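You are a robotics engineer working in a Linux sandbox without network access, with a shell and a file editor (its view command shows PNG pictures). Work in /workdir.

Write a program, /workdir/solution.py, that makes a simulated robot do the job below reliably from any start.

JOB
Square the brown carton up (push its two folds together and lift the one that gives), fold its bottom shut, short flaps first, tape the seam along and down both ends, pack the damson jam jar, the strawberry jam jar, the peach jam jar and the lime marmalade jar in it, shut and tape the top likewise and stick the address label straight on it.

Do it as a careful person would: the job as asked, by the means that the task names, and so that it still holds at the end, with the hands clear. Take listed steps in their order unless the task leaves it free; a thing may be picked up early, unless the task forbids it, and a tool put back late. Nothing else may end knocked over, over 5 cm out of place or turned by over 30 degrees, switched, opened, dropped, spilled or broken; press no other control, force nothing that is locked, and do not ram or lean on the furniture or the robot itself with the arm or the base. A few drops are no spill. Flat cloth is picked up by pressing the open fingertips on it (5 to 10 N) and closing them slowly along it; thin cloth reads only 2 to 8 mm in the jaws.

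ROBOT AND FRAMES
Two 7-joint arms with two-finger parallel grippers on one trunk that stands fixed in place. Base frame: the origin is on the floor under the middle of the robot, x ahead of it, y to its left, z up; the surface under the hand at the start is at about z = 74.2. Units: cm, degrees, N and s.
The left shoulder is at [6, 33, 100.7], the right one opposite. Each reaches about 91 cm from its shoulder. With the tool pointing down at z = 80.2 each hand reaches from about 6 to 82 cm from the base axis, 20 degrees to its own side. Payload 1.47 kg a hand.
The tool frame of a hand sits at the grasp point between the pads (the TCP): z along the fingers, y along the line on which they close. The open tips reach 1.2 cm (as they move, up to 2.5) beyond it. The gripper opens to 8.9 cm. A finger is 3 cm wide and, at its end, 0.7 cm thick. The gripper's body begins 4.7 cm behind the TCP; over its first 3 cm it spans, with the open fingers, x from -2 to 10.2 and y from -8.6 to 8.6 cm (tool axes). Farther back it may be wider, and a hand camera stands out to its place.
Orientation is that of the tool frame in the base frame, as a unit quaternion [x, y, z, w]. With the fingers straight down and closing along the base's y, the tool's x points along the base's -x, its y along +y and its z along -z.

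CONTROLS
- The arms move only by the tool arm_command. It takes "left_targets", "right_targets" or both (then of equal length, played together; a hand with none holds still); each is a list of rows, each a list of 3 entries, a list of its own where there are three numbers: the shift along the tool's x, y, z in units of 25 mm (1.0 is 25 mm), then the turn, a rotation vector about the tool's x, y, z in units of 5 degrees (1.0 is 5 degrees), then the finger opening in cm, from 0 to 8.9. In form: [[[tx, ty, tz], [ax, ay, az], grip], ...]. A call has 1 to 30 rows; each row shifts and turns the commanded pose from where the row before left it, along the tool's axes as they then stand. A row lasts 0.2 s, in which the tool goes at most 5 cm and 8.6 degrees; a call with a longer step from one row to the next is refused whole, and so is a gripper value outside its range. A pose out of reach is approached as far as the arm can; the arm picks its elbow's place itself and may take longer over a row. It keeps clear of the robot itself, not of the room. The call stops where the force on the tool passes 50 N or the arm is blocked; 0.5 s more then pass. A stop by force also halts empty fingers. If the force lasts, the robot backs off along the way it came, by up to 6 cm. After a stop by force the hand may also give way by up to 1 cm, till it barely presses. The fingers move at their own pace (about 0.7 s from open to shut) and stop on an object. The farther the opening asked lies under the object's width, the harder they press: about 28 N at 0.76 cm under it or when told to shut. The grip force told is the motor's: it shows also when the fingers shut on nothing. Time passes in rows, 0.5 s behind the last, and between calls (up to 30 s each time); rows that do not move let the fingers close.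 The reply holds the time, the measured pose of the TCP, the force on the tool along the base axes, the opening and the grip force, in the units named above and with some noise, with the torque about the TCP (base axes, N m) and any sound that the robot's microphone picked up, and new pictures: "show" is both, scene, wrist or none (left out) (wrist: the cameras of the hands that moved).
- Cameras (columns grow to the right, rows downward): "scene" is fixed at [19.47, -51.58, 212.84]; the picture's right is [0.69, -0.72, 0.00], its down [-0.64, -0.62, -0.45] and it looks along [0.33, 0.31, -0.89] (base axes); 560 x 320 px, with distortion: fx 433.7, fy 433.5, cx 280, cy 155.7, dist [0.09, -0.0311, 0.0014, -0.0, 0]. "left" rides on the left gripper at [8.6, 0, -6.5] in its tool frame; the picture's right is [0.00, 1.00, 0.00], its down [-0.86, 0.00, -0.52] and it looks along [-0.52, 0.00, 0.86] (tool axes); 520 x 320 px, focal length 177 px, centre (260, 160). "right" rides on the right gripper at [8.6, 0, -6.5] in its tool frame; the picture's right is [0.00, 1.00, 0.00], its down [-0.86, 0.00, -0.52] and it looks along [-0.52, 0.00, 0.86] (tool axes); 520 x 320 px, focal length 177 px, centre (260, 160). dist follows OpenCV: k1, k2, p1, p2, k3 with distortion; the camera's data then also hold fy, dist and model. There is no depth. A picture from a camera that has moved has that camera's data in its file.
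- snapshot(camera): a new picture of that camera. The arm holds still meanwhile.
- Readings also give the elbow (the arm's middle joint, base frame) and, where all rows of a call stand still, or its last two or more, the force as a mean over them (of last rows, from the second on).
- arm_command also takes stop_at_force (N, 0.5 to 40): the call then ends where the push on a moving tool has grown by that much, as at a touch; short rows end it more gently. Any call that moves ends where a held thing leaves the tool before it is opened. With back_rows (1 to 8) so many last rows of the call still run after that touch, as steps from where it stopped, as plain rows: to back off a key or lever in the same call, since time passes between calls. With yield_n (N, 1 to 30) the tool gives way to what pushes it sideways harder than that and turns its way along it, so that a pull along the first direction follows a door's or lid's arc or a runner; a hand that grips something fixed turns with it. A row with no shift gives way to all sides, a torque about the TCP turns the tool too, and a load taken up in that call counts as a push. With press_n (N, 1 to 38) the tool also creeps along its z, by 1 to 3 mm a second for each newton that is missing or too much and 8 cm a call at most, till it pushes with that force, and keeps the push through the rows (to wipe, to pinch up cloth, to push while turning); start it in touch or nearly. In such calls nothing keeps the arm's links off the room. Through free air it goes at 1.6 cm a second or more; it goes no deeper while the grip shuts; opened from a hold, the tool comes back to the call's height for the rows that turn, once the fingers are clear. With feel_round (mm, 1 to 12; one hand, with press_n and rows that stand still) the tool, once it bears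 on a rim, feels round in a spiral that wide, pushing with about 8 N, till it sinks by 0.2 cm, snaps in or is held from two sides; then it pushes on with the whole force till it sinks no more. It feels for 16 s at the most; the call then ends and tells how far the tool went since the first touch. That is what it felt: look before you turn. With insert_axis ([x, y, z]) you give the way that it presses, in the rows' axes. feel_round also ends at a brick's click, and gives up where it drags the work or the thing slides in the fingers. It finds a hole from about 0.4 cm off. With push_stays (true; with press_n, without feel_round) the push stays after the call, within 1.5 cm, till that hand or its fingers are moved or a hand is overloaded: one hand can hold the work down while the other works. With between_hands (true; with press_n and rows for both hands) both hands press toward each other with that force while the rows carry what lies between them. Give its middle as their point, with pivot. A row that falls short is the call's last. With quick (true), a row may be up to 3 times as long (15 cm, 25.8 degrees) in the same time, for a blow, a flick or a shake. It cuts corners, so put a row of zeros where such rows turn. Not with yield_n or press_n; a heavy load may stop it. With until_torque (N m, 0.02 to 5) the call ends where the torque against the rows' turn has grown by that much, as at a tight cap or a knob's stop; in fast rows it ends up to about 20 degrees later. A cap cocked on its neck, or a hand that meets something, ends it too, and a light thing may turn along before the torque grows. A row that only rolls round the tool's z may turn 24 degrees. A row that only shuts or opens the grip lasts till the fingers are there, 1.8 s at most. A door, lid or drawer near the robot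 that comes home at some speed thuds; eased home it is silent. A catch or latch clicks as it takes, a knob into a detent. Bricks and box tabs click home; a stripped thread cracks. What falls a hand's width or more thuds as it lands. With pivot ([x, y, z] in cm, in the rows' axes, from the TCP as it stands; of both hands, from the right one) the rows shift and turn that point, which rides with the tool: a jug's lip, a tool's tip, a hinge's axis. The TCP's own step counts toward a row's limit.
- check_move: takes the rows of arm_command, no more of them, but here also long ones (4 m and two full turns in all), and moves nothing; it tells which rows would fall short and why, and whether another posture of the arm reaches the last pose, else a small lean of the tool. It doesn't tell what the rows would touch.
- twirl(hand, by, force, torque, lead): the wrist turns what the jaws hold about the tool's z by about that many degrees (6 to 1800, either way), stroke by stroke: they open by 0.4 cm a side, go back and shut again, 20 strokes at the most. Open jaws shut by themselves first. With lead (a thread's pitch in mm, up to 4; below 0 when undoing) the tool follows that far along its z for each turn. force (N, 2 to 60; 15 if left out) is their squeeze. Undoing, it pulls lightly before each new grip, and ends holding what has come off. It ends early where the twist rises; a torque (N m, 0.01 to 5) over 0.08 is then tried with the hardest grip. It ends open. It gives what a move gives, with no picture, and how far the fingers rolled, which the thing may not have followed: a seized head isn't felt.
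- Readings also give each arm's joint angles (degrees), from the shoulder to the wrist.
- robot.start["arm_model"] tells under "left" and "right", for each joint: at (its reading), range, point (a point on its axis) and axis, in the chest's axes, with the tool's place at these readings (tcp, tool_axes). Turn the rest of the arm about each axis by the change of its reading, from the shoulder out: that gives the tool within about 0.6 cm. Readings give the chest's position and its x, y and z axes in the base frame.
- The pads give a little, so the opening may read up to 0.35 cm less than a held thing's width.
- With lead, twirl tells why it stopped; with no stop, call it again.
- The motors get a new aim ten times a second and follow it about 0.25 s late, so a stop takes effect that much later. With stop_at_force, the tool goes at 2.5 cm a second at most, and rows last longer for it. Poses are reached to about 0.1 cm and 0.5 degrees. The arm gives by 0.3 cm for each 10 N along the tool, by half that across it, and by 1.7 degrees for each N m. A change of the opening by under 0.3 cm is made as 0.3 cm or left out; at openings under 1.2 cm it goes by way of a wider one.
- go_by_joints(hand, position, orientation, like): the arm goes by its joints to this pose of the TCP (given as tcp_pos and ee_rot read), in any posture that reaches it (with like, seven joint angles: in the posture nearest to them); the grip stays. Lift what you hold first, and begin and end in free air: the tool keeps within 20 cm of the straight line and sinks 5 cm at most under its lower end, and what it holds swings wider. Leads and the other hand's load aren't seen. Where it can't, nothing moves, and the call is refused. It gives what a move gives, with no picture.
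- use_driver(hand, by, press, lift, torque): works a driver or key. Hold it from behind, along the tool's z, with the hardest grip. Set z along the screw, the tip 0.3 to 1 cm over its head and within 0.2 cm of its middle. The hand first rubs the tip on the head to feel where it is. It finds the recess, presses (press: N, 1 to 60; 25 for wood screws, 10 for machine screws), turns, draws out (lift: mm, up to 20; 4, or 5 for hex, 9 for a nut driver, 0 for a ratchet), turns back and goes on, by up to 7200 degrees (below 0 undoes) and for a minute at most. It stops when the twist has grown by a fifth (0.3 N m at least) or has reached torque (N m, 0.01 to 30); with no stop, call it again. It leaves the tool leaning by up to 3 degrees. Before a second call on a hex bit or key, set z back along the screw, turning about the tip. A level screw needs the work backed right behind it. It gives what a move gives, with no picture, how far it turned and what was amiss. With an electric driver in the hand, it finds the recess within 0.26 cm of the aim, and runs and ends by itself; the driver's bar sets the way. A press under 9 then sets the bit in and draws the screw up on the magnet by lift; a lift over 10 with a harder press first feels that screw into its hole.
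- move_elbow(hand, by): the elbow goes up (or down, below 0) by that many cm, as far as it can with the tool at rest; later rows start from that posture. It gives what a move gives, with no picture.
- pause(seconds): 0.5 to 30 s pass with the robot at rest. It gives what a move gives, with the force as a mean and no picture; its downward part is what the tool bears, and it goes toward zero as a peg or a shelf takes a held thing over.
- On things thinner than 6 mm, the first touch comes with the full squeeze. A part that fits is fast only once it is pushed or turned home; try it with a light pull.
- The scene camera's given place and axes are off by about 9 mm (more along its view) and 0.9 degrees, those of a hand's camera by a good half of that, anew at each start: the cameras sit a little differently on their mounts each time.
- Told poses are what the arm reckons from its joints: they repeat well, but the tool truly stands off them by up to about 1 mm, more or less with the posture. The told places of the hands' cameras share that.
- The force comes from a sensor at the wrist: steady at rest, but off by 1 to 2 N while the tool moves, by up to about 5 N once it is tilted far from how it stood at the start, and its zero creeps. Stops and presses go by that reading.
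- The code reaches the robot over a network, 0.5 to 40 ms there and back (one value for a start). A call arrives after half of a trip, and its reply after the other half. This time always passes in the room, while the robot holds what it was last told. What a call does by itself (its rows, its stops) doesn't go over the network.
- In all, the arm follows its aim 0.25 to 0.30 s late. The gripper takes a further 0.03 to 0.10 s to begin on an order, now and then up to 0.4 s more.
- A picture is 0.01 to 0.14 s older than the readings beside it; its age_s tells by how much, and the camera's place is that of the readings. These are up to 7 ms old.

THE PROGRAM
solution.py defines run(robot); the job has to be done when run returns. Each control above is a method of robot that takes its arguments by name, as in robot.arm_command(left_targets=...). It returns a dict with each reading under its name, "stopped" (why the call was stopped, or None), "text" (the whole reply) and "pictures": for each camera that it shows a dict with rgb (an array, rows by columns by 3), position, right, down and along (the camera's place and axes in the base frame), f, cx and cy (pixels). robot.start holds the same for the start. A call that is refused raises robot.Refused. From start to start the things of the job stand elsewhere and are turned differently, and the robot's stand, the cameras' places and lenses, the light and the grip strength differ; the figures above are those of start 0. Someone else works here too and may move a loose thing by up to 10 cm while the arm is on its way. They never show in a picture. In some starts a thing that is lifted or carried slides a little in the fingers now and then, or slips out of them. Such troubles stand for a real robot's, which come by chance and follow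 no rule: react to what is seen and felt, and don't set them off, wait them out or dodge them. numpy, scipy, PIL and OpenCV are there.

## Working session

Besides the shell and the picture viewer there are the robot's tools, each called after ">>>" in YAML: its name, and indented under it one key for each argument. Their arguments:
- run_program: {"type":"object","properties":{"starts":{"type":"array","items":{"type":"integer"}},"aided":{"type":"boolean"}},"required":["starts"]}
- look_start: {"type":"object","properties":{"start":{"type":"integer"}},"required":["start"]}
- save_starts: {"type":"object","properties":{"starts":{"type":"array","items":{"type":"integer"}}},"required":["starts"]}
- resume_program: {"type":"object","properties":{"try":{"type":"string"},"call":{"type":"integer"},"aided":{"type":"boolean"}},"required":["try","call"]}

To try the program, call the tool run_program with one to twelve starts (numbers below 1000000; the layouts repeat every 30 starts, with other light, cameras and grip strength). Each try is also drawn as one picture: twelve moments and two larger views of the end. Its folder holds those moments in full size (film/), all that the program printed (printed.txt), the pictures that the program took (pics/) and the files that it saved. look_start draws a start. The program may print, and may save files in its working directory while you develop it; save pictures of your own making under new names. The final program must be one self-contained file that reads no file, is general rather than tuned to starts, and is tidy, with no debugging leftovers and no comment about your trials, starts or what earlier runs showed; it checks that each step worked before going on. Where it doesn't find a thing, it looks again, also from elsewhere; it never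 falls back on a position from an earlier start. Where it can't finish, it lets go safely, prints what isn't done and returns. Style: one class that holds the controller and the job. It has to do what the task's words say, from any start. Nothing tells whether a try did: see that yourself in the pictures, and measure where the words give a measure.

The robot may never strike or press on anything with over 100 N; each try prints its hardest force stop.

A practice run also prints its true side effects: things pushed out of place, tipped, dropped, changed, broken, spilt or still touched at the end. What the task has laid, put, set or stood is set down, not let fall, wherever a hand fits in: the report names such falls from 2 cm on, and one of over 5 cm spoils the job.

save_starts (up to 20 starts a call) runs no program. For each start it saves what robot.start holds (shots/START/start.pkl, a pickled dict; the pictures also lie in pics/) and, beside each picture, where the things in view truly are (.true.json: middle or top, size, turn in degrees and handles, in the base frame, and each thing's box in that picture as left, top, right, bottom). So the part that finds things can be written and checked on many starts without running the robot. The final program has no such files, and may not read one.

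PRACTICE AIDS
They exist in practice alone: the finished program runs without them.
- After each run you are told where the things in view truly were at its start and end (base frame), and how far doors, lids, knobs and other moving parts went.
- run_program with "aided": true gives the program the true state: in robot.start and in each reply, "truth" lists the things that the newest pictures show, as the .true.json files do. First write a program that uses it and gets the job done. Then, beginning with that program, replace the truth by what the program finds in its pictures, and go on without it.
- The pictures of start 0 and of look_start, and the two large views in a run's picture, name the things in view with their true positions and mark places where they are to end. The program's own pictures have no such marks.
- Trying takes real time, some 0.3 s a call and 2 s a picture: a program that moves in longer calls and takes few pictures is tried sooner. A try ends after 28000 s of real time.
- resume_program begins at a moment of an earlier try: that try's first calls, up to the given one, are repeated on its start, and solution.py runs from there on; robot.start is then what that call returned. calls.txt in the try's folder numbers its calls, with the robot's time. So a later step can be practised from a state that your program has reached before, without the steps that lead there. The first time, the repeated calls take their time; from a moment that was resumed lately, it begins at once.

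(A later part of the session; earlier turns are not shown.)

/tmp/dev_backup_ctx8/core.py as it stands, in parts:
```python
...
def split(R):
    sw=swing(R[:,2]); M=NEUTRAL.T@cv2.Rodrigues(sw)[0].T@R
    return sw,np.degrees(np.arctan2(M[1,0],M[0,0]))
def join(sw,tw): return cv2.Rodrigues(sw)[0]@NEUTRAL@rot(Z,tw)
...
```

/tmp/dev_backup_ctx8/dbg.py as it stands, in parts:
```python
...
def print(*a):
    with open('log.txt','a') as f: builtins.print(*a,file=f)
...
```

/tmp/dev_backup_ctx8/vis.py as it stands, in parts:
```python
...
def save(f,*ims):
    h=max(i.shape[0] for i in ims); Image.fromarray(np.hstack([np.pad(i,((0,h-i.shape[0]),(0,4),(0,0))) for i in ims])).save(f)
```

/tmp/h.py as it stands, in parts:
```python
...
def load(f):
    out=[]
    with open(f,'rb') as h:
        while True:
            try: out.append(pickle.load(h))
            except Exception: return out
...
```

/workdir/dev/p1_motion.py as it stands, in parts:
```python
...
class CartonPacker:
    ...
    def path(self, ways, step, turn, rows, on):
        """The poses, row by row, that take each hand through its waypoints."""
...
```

View /workdir/v/a125_0.png

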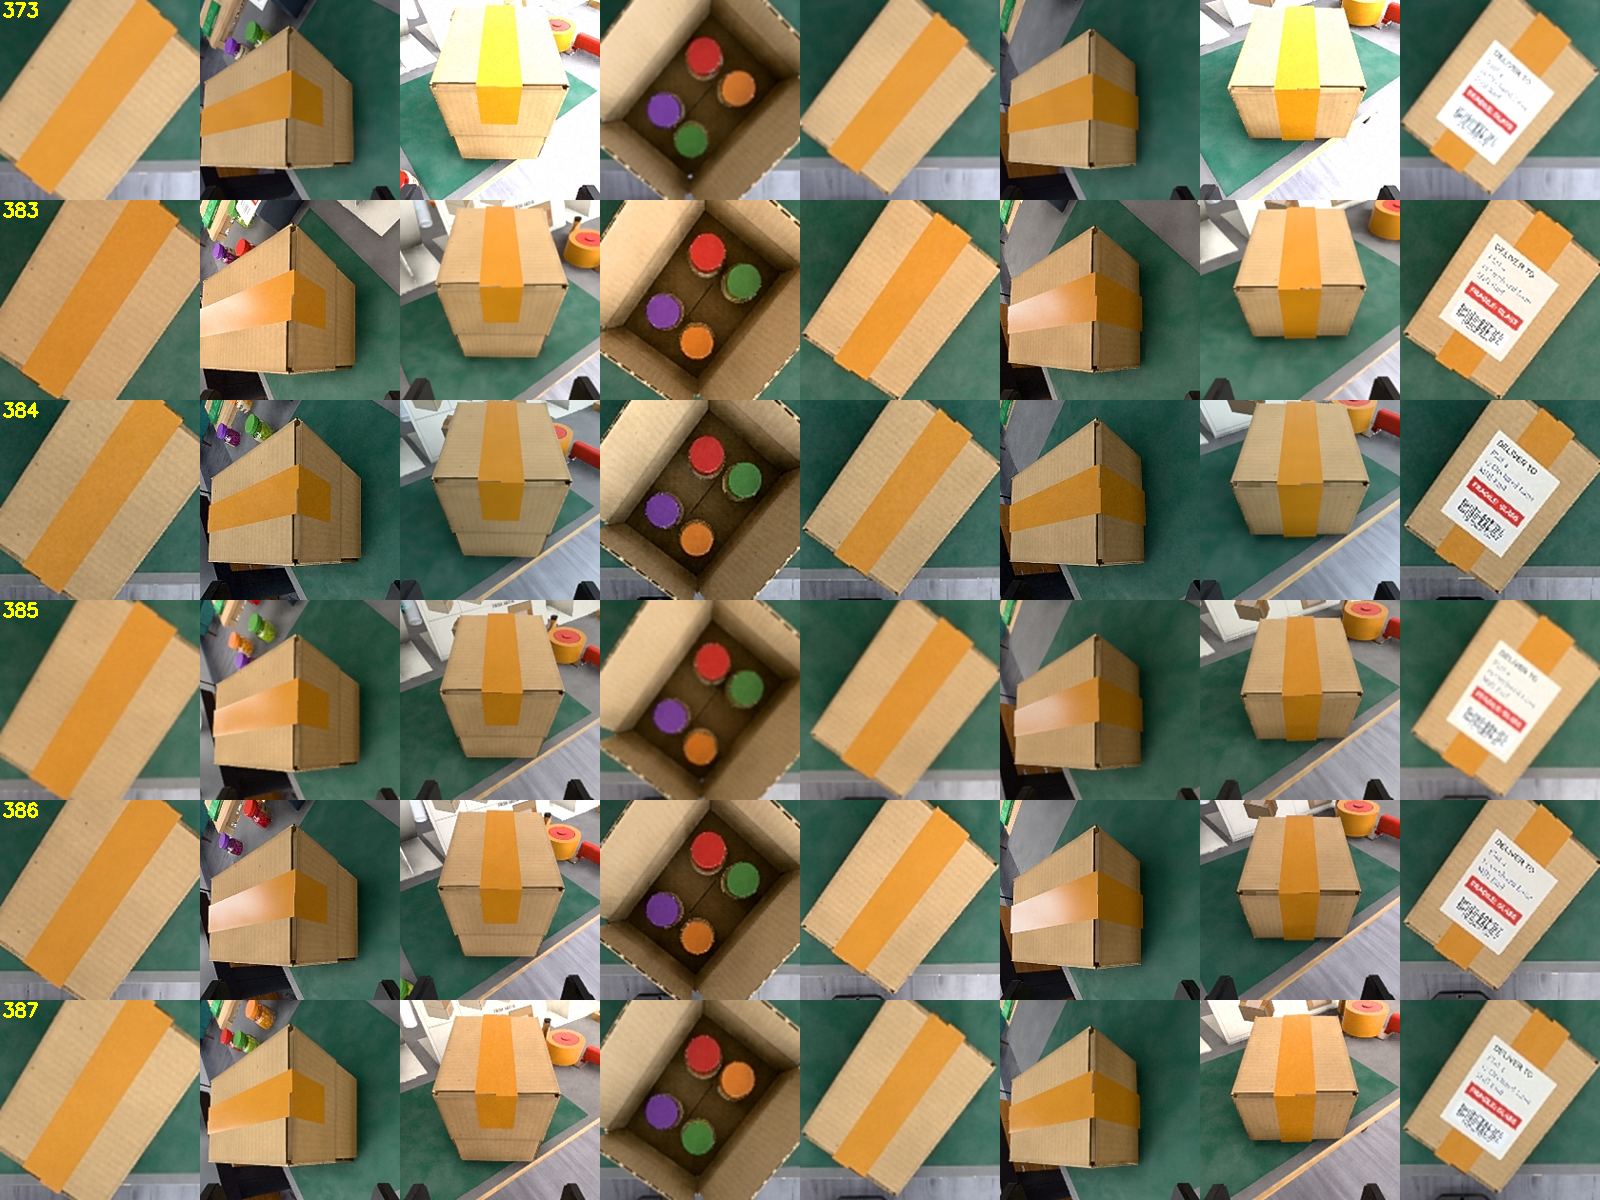

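View /workdir/v/a125_1.png

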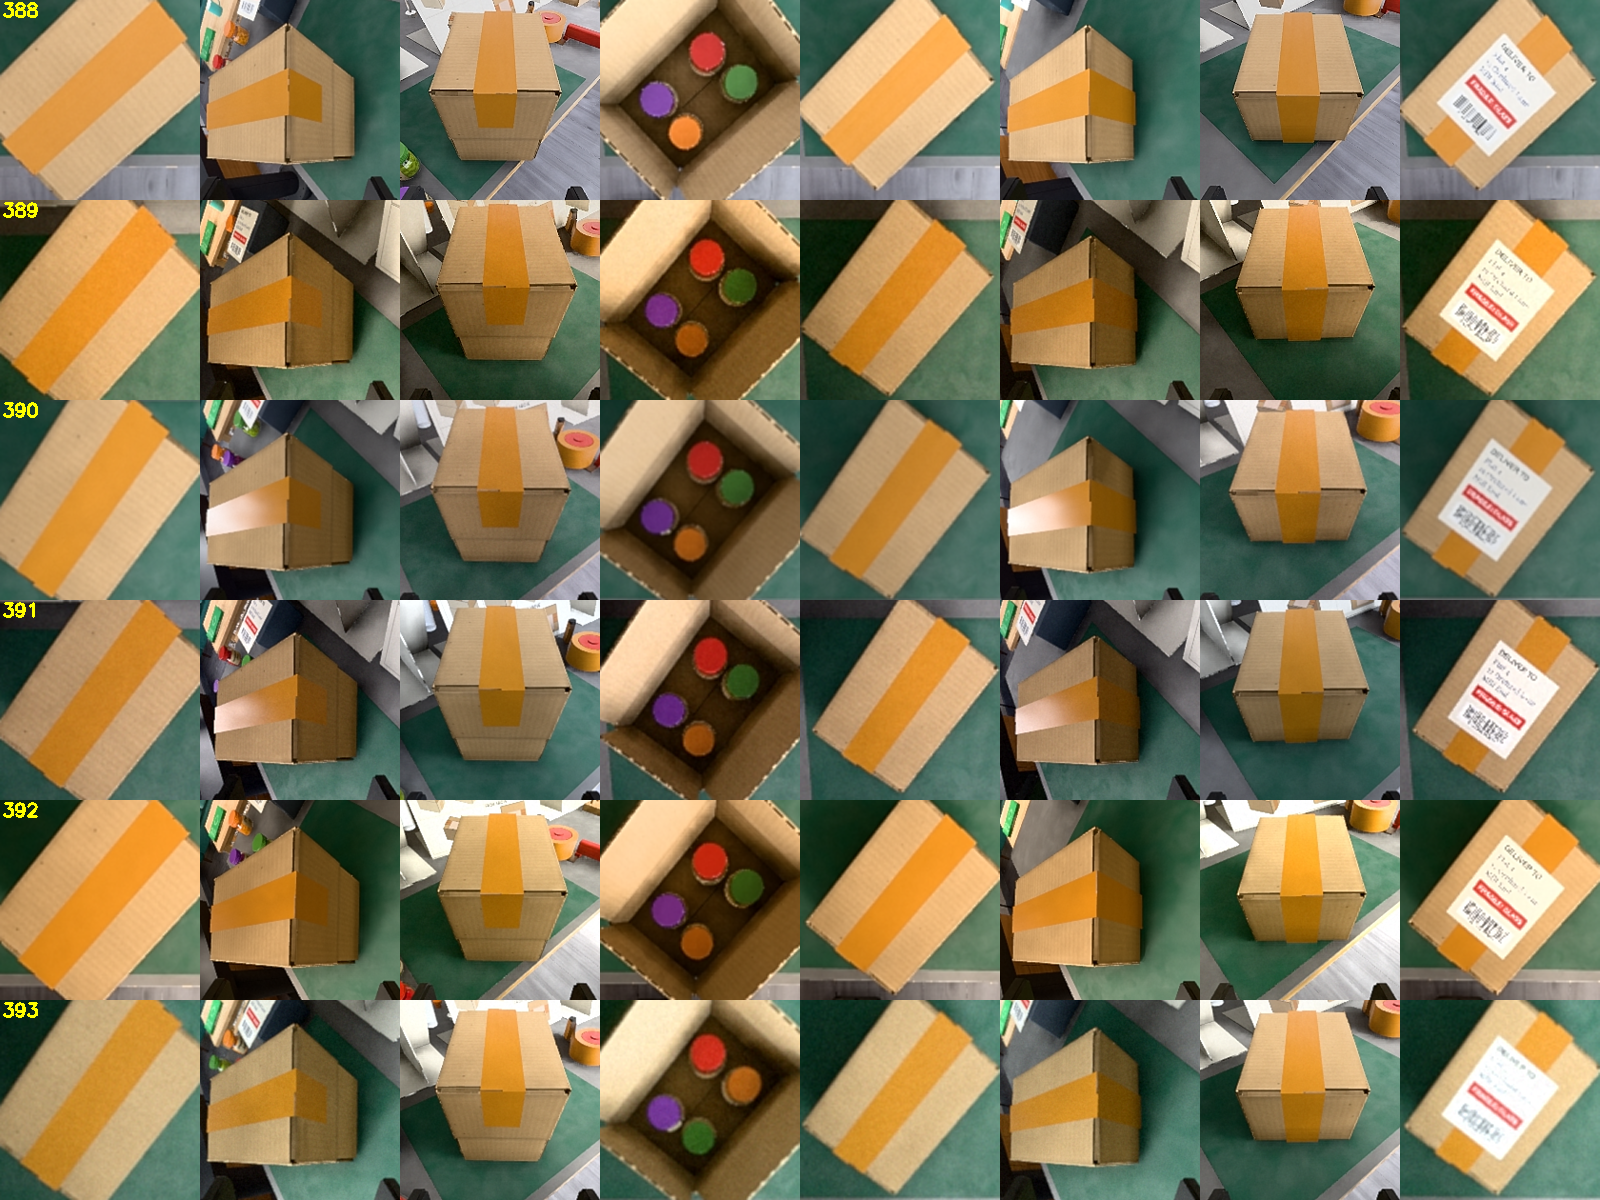

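```bash
cd /workdir && cmp solution.py dev/final_125.py && echo same; ls runs/125_start373; head -5 runs/125_start373/calls.txt | cut -c1-220; for s in 373 383 384 385 386 387 388 389 390 391 392 393; do echo "== $s $(wc -c < runs/125_start$s/printed.txt)"; grep -i -E 'left the|leaves|slip|thud|lost|drop|fell' runs/125_start$s/calls.txt | cut -c1-200 | head -5; done; grep -n -E 'open\(|np\.load|pickle|imwrite|\.save\(|truth|^class |^def run|^import|^from' solution.py
```

```text
same
calls.txt
film
film.png
pics
printed.txt
solution.py
1 0.9 s arm_command
2 4.5 s go_by_joints
3 5.2 s arm_command
4 8.6 s go_by_joints
5 10.0 s arm_command
== 373 0
== 383 0
== 384 0
== 385 0
== 386 0
== 387 0
== 388 0
== 389 0
== 390 0
== 391 0
== 392 0
== 393 0
7:import contextlib
8:import functools
9:import itertools
10:import re
12:import cv2
13:import numpy as np
14:from scipy.ndimage import binary_fill_holes
15:from scipy.optimize import approx_fprime, least_squares
16:from scipy.spatial.transform import Rotation
337:class Trouble(Exception):
341:class Refusal(Trouble):
345:class Slipped(Trouble):
349:class CartonPacker:
1825:def run(robot):
```

```bash
cd /workdir && grep -n -i -E '#.*(start [0-9]|trial|run [0-9]|earlier|debug|todo|try [0-9])' solution.py; sed -n 1,30p solution.py; tail -40 solution.py; ls dev | head -80
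```

```text
"""Square up a flat carton, tape its bottom, pack four jars, tape its top and stick the label on.

Units are cm, degrees and N in the robot's base frame. A pose is (TCP position, tool axes, finger opening).
The carton's frame: u runs along its length from its left end to its right end, v across it away from the
robot; s, t and h are distances along u, v and upward from the middle of its walls.
"""
import contextlib
import functools
import itertools
import re

import cv2
import numpy as np
from scipy.ndimage import binary_fill_holes
from scipy.optimize import approx_fprime, least_squares
from scipy.spatial.transform import Rotation

X, Y, Z = np.eye(3)
HANDS = ('left', 'right')
SIDE = {'left': 1, 'right': -1}

# The robot.
SHOULDER = {'left': np.array([6, 33, 100.7]), 'right': np.array([6, -33, 100.7])}
CAMERA_PLACE, CAMERA_TILT = np.array([8.6, 0, -6.5]), -31
WRIST_LENGTH = 24.7
ARM_GIVE, WRIST_GIVE = 0.05, 2.8e-4  # cm for each N, and radians for each N cm
DOWN = np.diag([1.0, -1.0, -1.0])  # fingers down, camera on the far side
REST = {'left': np.array([38.0, 36, 112]), 'right': np.array([46.0, -36, 114])}
ELBOW_UP = [0, -10, 0, 110, 0, 80, 0]
ELBOW_FOR_TAPING = [-32, 10, 3, 100, 0, 60, -30]
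                ('standing it bottom up', self.stand_on_flaps, self.find_carton),
                ('shutting and taping its bottom', self.shut_and_tape, self.look_without_gun),
                ('turning it over', self.turn_over, self.find_carton),
                ('opening it wide', self.open_wide, functools.partial(self.find_carton, any_flaps=True)),
                *((f'packing the {name}', functools.partial(self.pack_jar, name),
                   functools.partial(self.recover_jar, name)) for name in JARS),
                ('shutting and taping its top', self.shut_and_tape, self.look_without_gun),
                ('sticking the label on', self.stick_label, self.find_carton)]

    def put_down(self):
        """Put back whatever the hands still carry."""
        if self.carries('right') == 'tape gun':
            self.put_gun_down()
        elif self.held:
            hand = self.held[0]
            self.rise(hand, 99)
            self.move(**{hand: [self.raised(hand, self.taken_at[:2], 99), moved(self.taken_at[:2], 4.5 * Z)]})
            self.set_jar_down(hand, self.taken_at, -Z)
        if self.label_in_hand:
            self.rise('left', 99)
            self.move(left=[self.on_feeder(*place) for place in ((4, 14, 0), (0, 0.7, 0), (0, 0.7, 3), (5, 1, 3))])
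            self.label_in_hand = False

    def do_job(self):
        steps = self.steps()
        try:
            while steps:
                self.attempt(*steps[0][1:])
                steps.pop(0)
        except Trouble as trouble:
            print(f'Stopped because {trouble}. Not done: {", ".join(step[0] for step in steps)}.')
        for step in (self.put_down, lambda: self.withdraw(['left']), lambda: self.withdraw(['right'])):
            try:
                self.attempt(step, tries=2)
            except Trouble as trouble:
                print(f'The hands may not be clear, because {trouble}.')


def run(robot):
    CartonPacker(robot).do_job()
b.sh
before_tidy
cal.py
cardbench.py
cardfit.py
colours.py
core.py
coverage.py
dbg.py
dry.py
dryjob.py
ed.py
f.sh
final.py
final_072.py
final_088.py
final_094.py
final_097.py
final_112.py
final_118.py
final_121.py
final_125.py
fitik.py
flap.py
fpbench.py
goj.py
gun.py
gunbench.py
ikfit.py
ikscan.py
j.py
jarbench.py
jumps.py
kin.py
kv.py
l.sh
last.py
levels.pkl
levels.py
lidbench.py
lidhsv.py
limits.py
lyb2.py
lybench.py
lybench0.py
lyfeas.py
m.sh
mats.pkl
mont.py
old
p0_head.py
p0_shapes.py
p1_motion.py
p2_vision.py
p3_box.py
p4_tape.py
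p5_jars.py
p6_label.py
p7_run.py
packpics.py
passes.py
r.sh
refit.py
s.sh
sagbench.py
sagtrue.py
scout.py
shots.py
sim.py
study.py
study10.py
study11.py
study12.py
study13.py
study14.py
study15.py
study16.py
study17.py
study18.py
study19.py
```

```bash
cd /workdir && cat > /tmp/seq.py <<'E'
import glob,json,os,sys,numpy as np
for run in sorted(glob.glob('/workdir/runs/125_*')):
    out=[]
    for f in sorted(glob.glob(run+'/pics/*.json'),key=lambda f:int(os.path.basename(f).split('_')[0])):
        b=os.path.basename(f)
        if 'true' in b: continue
        if 'scene' in b: out.append('S'); continue
        d=json.load(open(f)); p=np.array(d['position']); a=np.array(d['along'])
        q=p+a*(77-p[2])/min(a[2],-0.2)
        c='l' if 'left' in b else 'r'
        if c=='r' and q[1]<-38: c='G'
        if c=='l' and q[1]>-2: c='J'
        out.append(c)
    print(run[-3:],len(out),''.join(out))
E
python3 /tmp/seq.py; ls runs/125_start373/pics | head -8
```

```text
373 76 JSrrJrJGJGrrrrrrrrlrGGGrGrrlrrrrrrlrrrrJrrJrrrrlrlrlrlrlrlrlrlrlrGGGrGrrlJrr
383 62 JSrrJrJrJrrrrrrrrrlrGGGrGrrlrrrrrrlrrrrrrJrJJJrrrlrGGGrGrrlJrr
384 63 JSrrJrJrJrrrrrrrlrGGGrGrrlrrrrrrlJrrrrJrrJrrJJJrrrlrGGGrGrrlJrr
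385 59 JSrrJrJrJrrrrrrrrlrGGGrGrrlrrrrrrlrrJrrJrrJrrrlrGGGrGrrlJrr
386 65 JSrrJrJrJrrrrrrrlrGGGrGrrlrrrrrrlrrJJrrJrJJJrrJrrrrrlrGGGrGrrlJrr
387 58 JSrrJrJrJrrrrrrrlrGGGrGrrlrrrrrrlJrrrrJrrJrrrlrGGGrGrrlJrr
388 70 JSrrlGJGJGrGrrrrrlrGGGrGrrlrrrrrrlrrrrJJrrJrrrrrrlrGGGGGGGrGGGrGrrlJrr
389 61 JSrrJGJGJGrrrrrrrrrlrGGGrGrrlrrrrrrlrrrrJJrrrrrrlrGGGrGrrlJrr
390 64 JSrrJrJrJrrrrrrrlrGGGrGrrlrrrrrrlrrrrJrrJrrrlrGGGGGGrGGGrGrrlJrr
391 56 JSrrJrJGJGrrrrrrlrGGGrGrrlrrrrrrlrrrrrrrrrrlrGGGrGrrlJrr
392 58 JSrrJrJGJGrrrrrrlrGGGrGrrlrrrrrrlrrrrJrrJrrrrlrGGGrGrrlJrr
393 61 JSrrJrJGJGrrrrrrrlrGGGrGrrlrrrrrrlrrrrJrrrrJJrrrlrGGGrGrrlJrr
000_left.json
000_left.png
000_right.json
000_right.png
000_scene.json
000_scene.png
007_right.json
007_right.png
```

```bash
cd /workdir && cat > /tmp/m.py <<'E'
import glob,os,numpy as np,cv2
from PIL import Image
rows=[]
for s,idx in ((388,range(50,62)),(390,range(44,56)),(373,range(44,68,2))):
    fs=sorted(glob.glob(f'/workdir/runs/125_start{s}/pics/*.png'),key=lambda f:int(os.path.basename(f).split('_')[0]))
    ims=[]
    for i in idx:
        im=cv2.resize(np.array(Image.open(fs[i]).convert('RGB')),(312,192)).copy()
        cv2.putText(im,f'{s} '+os.path.basename(fs[i])[:-4],(2,14),0,0.5,(255,255,0),2); ims.append(im)
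    rows+= [np.hstack(ims[:6]),np.hstack(ims[6:])]
Image.fromarray(np.vstack(rows)).save('/workdir/v/b.png')
E
python3 /tmp/m.py; grep -n "def take_gun" -A62 solution.py | head -120
```

```text
1226:    def take_gun(self):
1227-        """Grip the gun by its handle and lift it. Where it has fallen close to something, the hand stands steeper."""
1228-        def spare(lean):
1229-            return min(self.room_for(self.on_gun(0, 6.5, lean), 'tape gun'),
1230-                       reach_left_over('right', self.on_gun(8, 6.5, lean)), 1.5)
1231-
1232-        self.gun_lean = max((GUN_LEAN, 28, 14, 0), key=spare)
1233-        self.go('right', self.over_gun(), ELBOW_FOR_TAPING)
1234-        for _ in range(4):
1235-            self.move(right=self.on_gun(8, 6.5))
1236-            before, self.gun = self.gun, self.fit_gun(self.view('right')) or self.gun
1237-            if np.linalg.norm(self.gun[0] - before[0]) < 1.5:
1238-                break
1239-        self.move(right=self.on_gun(4.5, 6.5))
1240-        self.need(self.move(right=self.on_gun(0, 6.5), stop_at_force=12), 'the fingers came down on the tape gun')
1241-        self.need(1.7 < self.grip('right', 0) < 2.8, 'the fingers missed the handle of the tape gun')
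1242-        self.held, self.gun_home = ('right', 'tape gun'), self.gun_home or self.gun
1243-        self.move(right=[self.on_gun(5, 0), self.over_gun()])
1244-
1245-    def gun_aside(self):
1246-        return self.holding_gun(ROLLER_AT_WALL + 8, 12, 35)
1247-
1248-    def set_elbow_for_pass(self):
1249-        """Swing the right elbow to the middle of the places from which the pass ends with the joints within range."""
1250-        def ends_well(angles):
1251-            elbow, forearm, bend, wrist = self.angles_after('right', angles, way)[3:]
1252-            return elbow < 162 and 25 < forearm < 75 and bend > -80 and 80 < wrist < 150
1253-
1254-        way = self.path({'right': [self.holding_gun(*station) for station in GUN_WAY]}, 3, 6, 1, False)['right']
1255-        now = np.array(self.reading['right_joint angles'])
1256-        good = list(filter(ends_well, (self.angles_after('right', now + [turn, 0, -turn, 0, turn, 0, 0], way[:1] * 3)
1257-                                       for turn in range(-18, 61, 6))))
1258-        with contextlib.suppress(Refusal):
1259-            self.go_by_joints('right', way[0], good[len(good) // 2] if good else now)
1260-
1261-    def bring_gun(self):
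1262-        """Get the gun, well held, to the carton's right end."""
1263-        self.put_gun_back()
1264-        self.find_carton(beside_left=True)
1265-        self.rest('right')
1266-        self.find_gun()
1267-        self.take_gun()
1268-        self.need(self.find_gun_in_hand(), 'the tape gun hangs askew in the fingers')
1269-        self.move(right=[self.gun_aside(), self.holding_gun(*GUN_WAY[0])], turn=6)
1270-        self.set_elbow_for_pass()
1271-        self.need(self.find_gun_in_hand(), 'the tape gun hangs askew in the fingers')
1272-
1273-    def put_gun_down(self):
1274-        self.gun = self.gun_home
1275-        self.move(right=self.over_gun(), turn=6)
1276-        self.move(right=[self.on_gun(7, 0), self.on_gun(2.5, 0)])
1277-        self.held = None
1278-        self.move(right=self.on_gun(0, 0), step=0.7, hold=2)
1279-        self.grip('right', 6.5)
1280-        self.move(right=[self.on_gun(7, 6.5), self.over_gun()[:2]])
1281-        self.rest('right')
1282-
1283-    def put_gun_back(self):
1284-        """Lay the gun where it was taken from, and see that it lies there."""
1285-        for _ in range(3 if self.gun_home else 0):
1286-            if self.held:
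1287-                self.put_gun_down()
1288-            self.find_gun()
```

View /workdir/v/b.png

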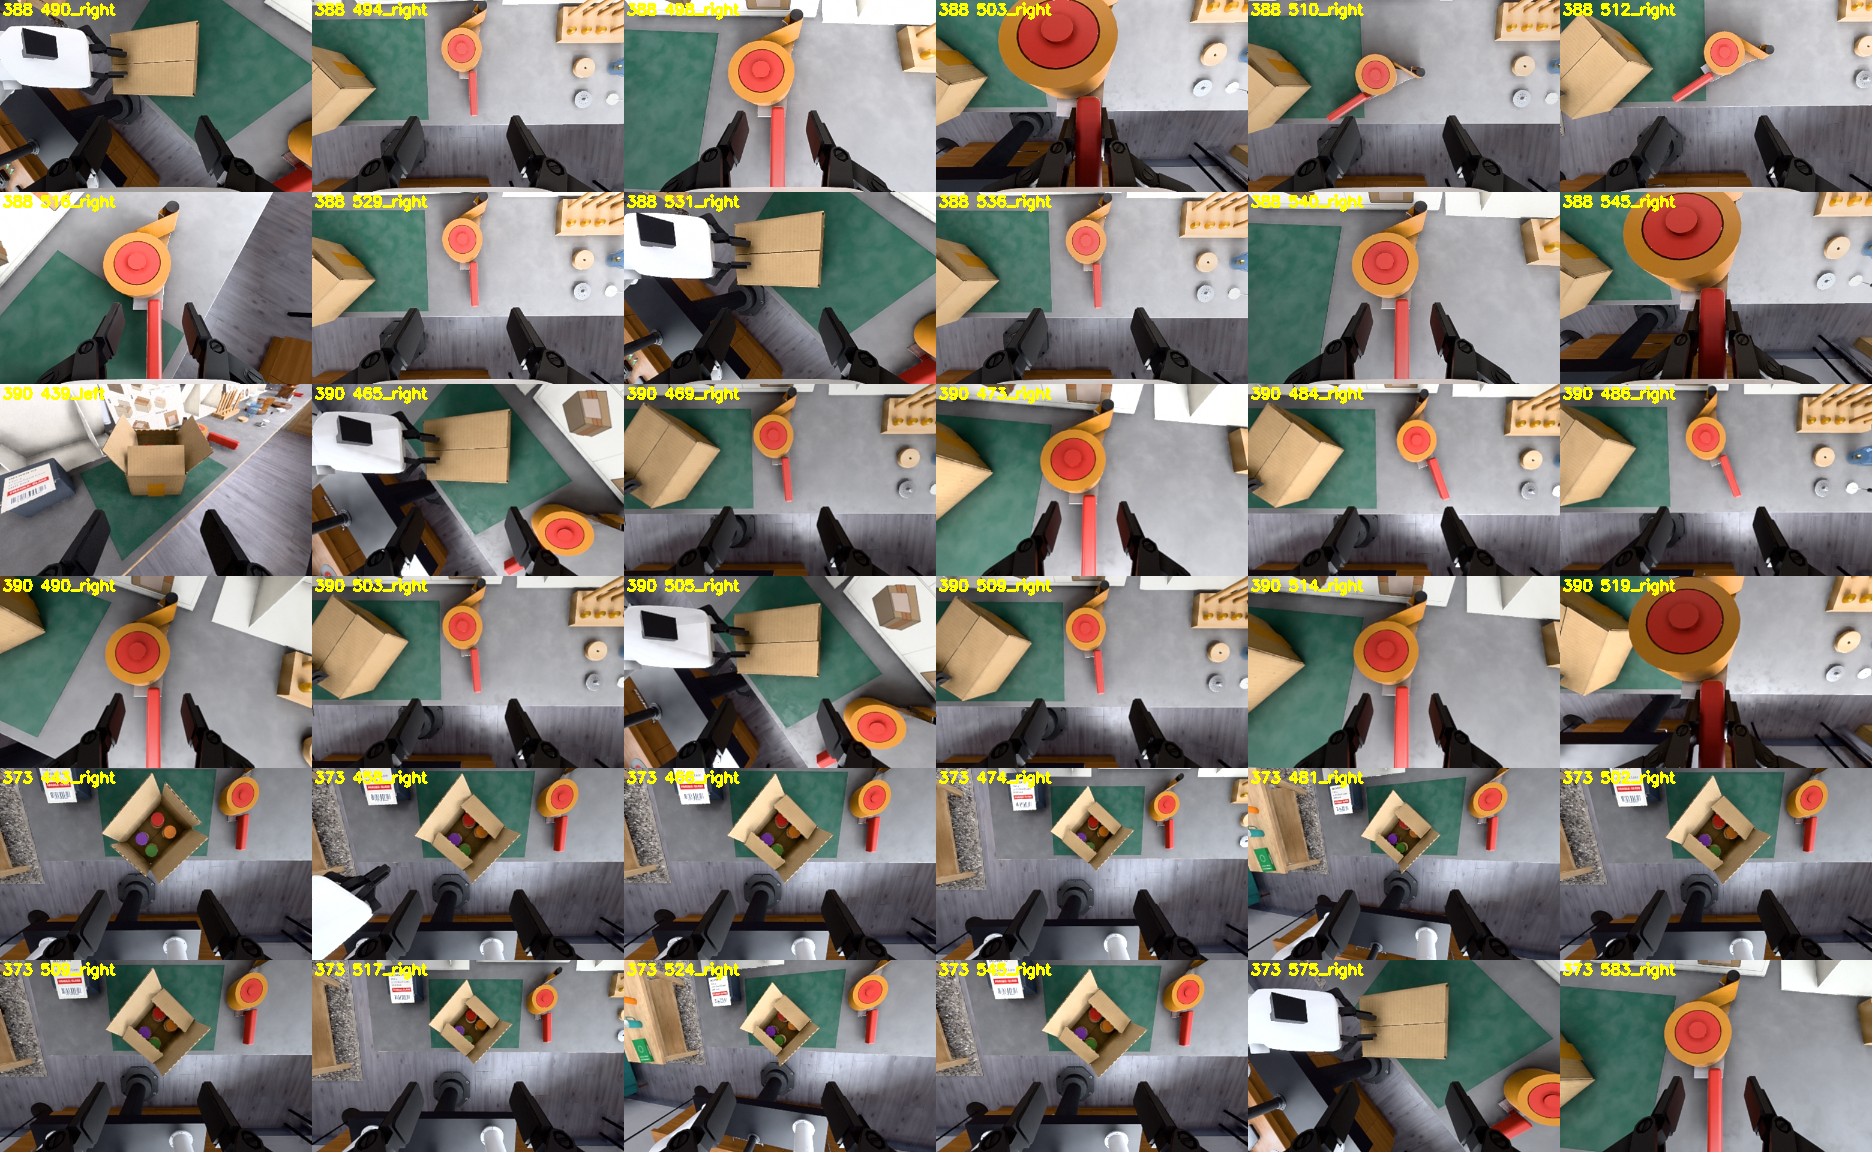

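```bash
cd /workdir && cat > /tmp/m.py <<'E'
import glob,os,numpy as np,cv2
from PIL import Image
rows=[]
for s,idx in ((383,range(37,49)),(384,range(37,49)),(386,range(35,53))):
    fs=sorted(glob.glob(f'/workdir/runs/125_start{s}/pics/*.png'),key=lambda f:int(os.path.basename(f).split('_')[0]))
    ims=[]
    for i in idx:
        im=cv2.resize(np.array(Image.open(fs[i]).convert('RGB')),(312,192)).copy()
        cv2.putText(im,f'{s} '+os.path.basename(fs[i])[:-4],(2,14),0,0.5,(255,255,0),2); ims.append(im)
    rows+= [np.hstack(ims[k:k+6]) for k in range(0,len(ims),6)]
Image.fromarray(np.vstack(rows)).save('/workdir/v/b.png')
E
python3 /tmp/m.py
```

```text
(no output)
```

View /workdir/v/b.png

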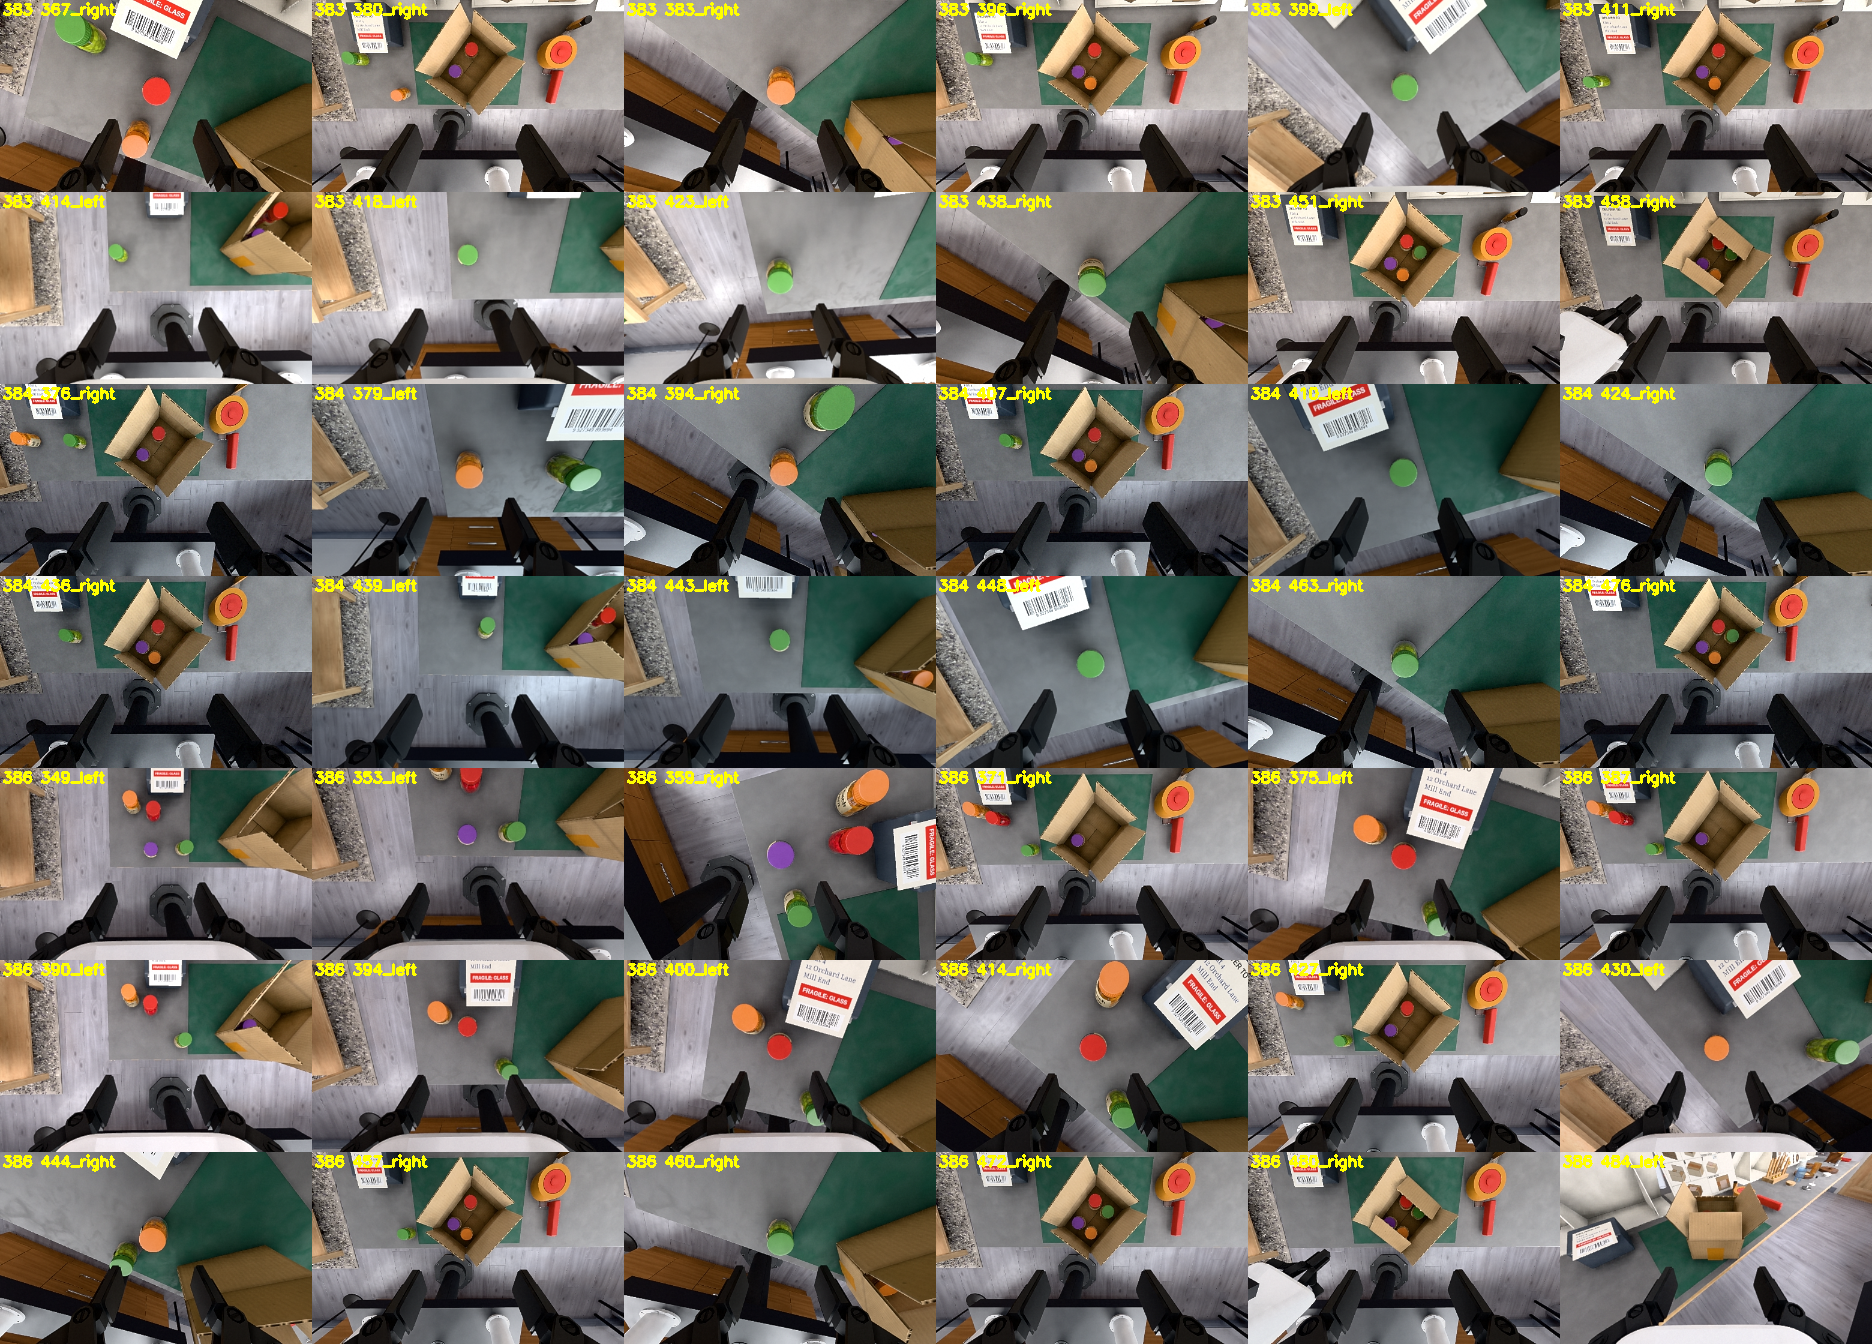

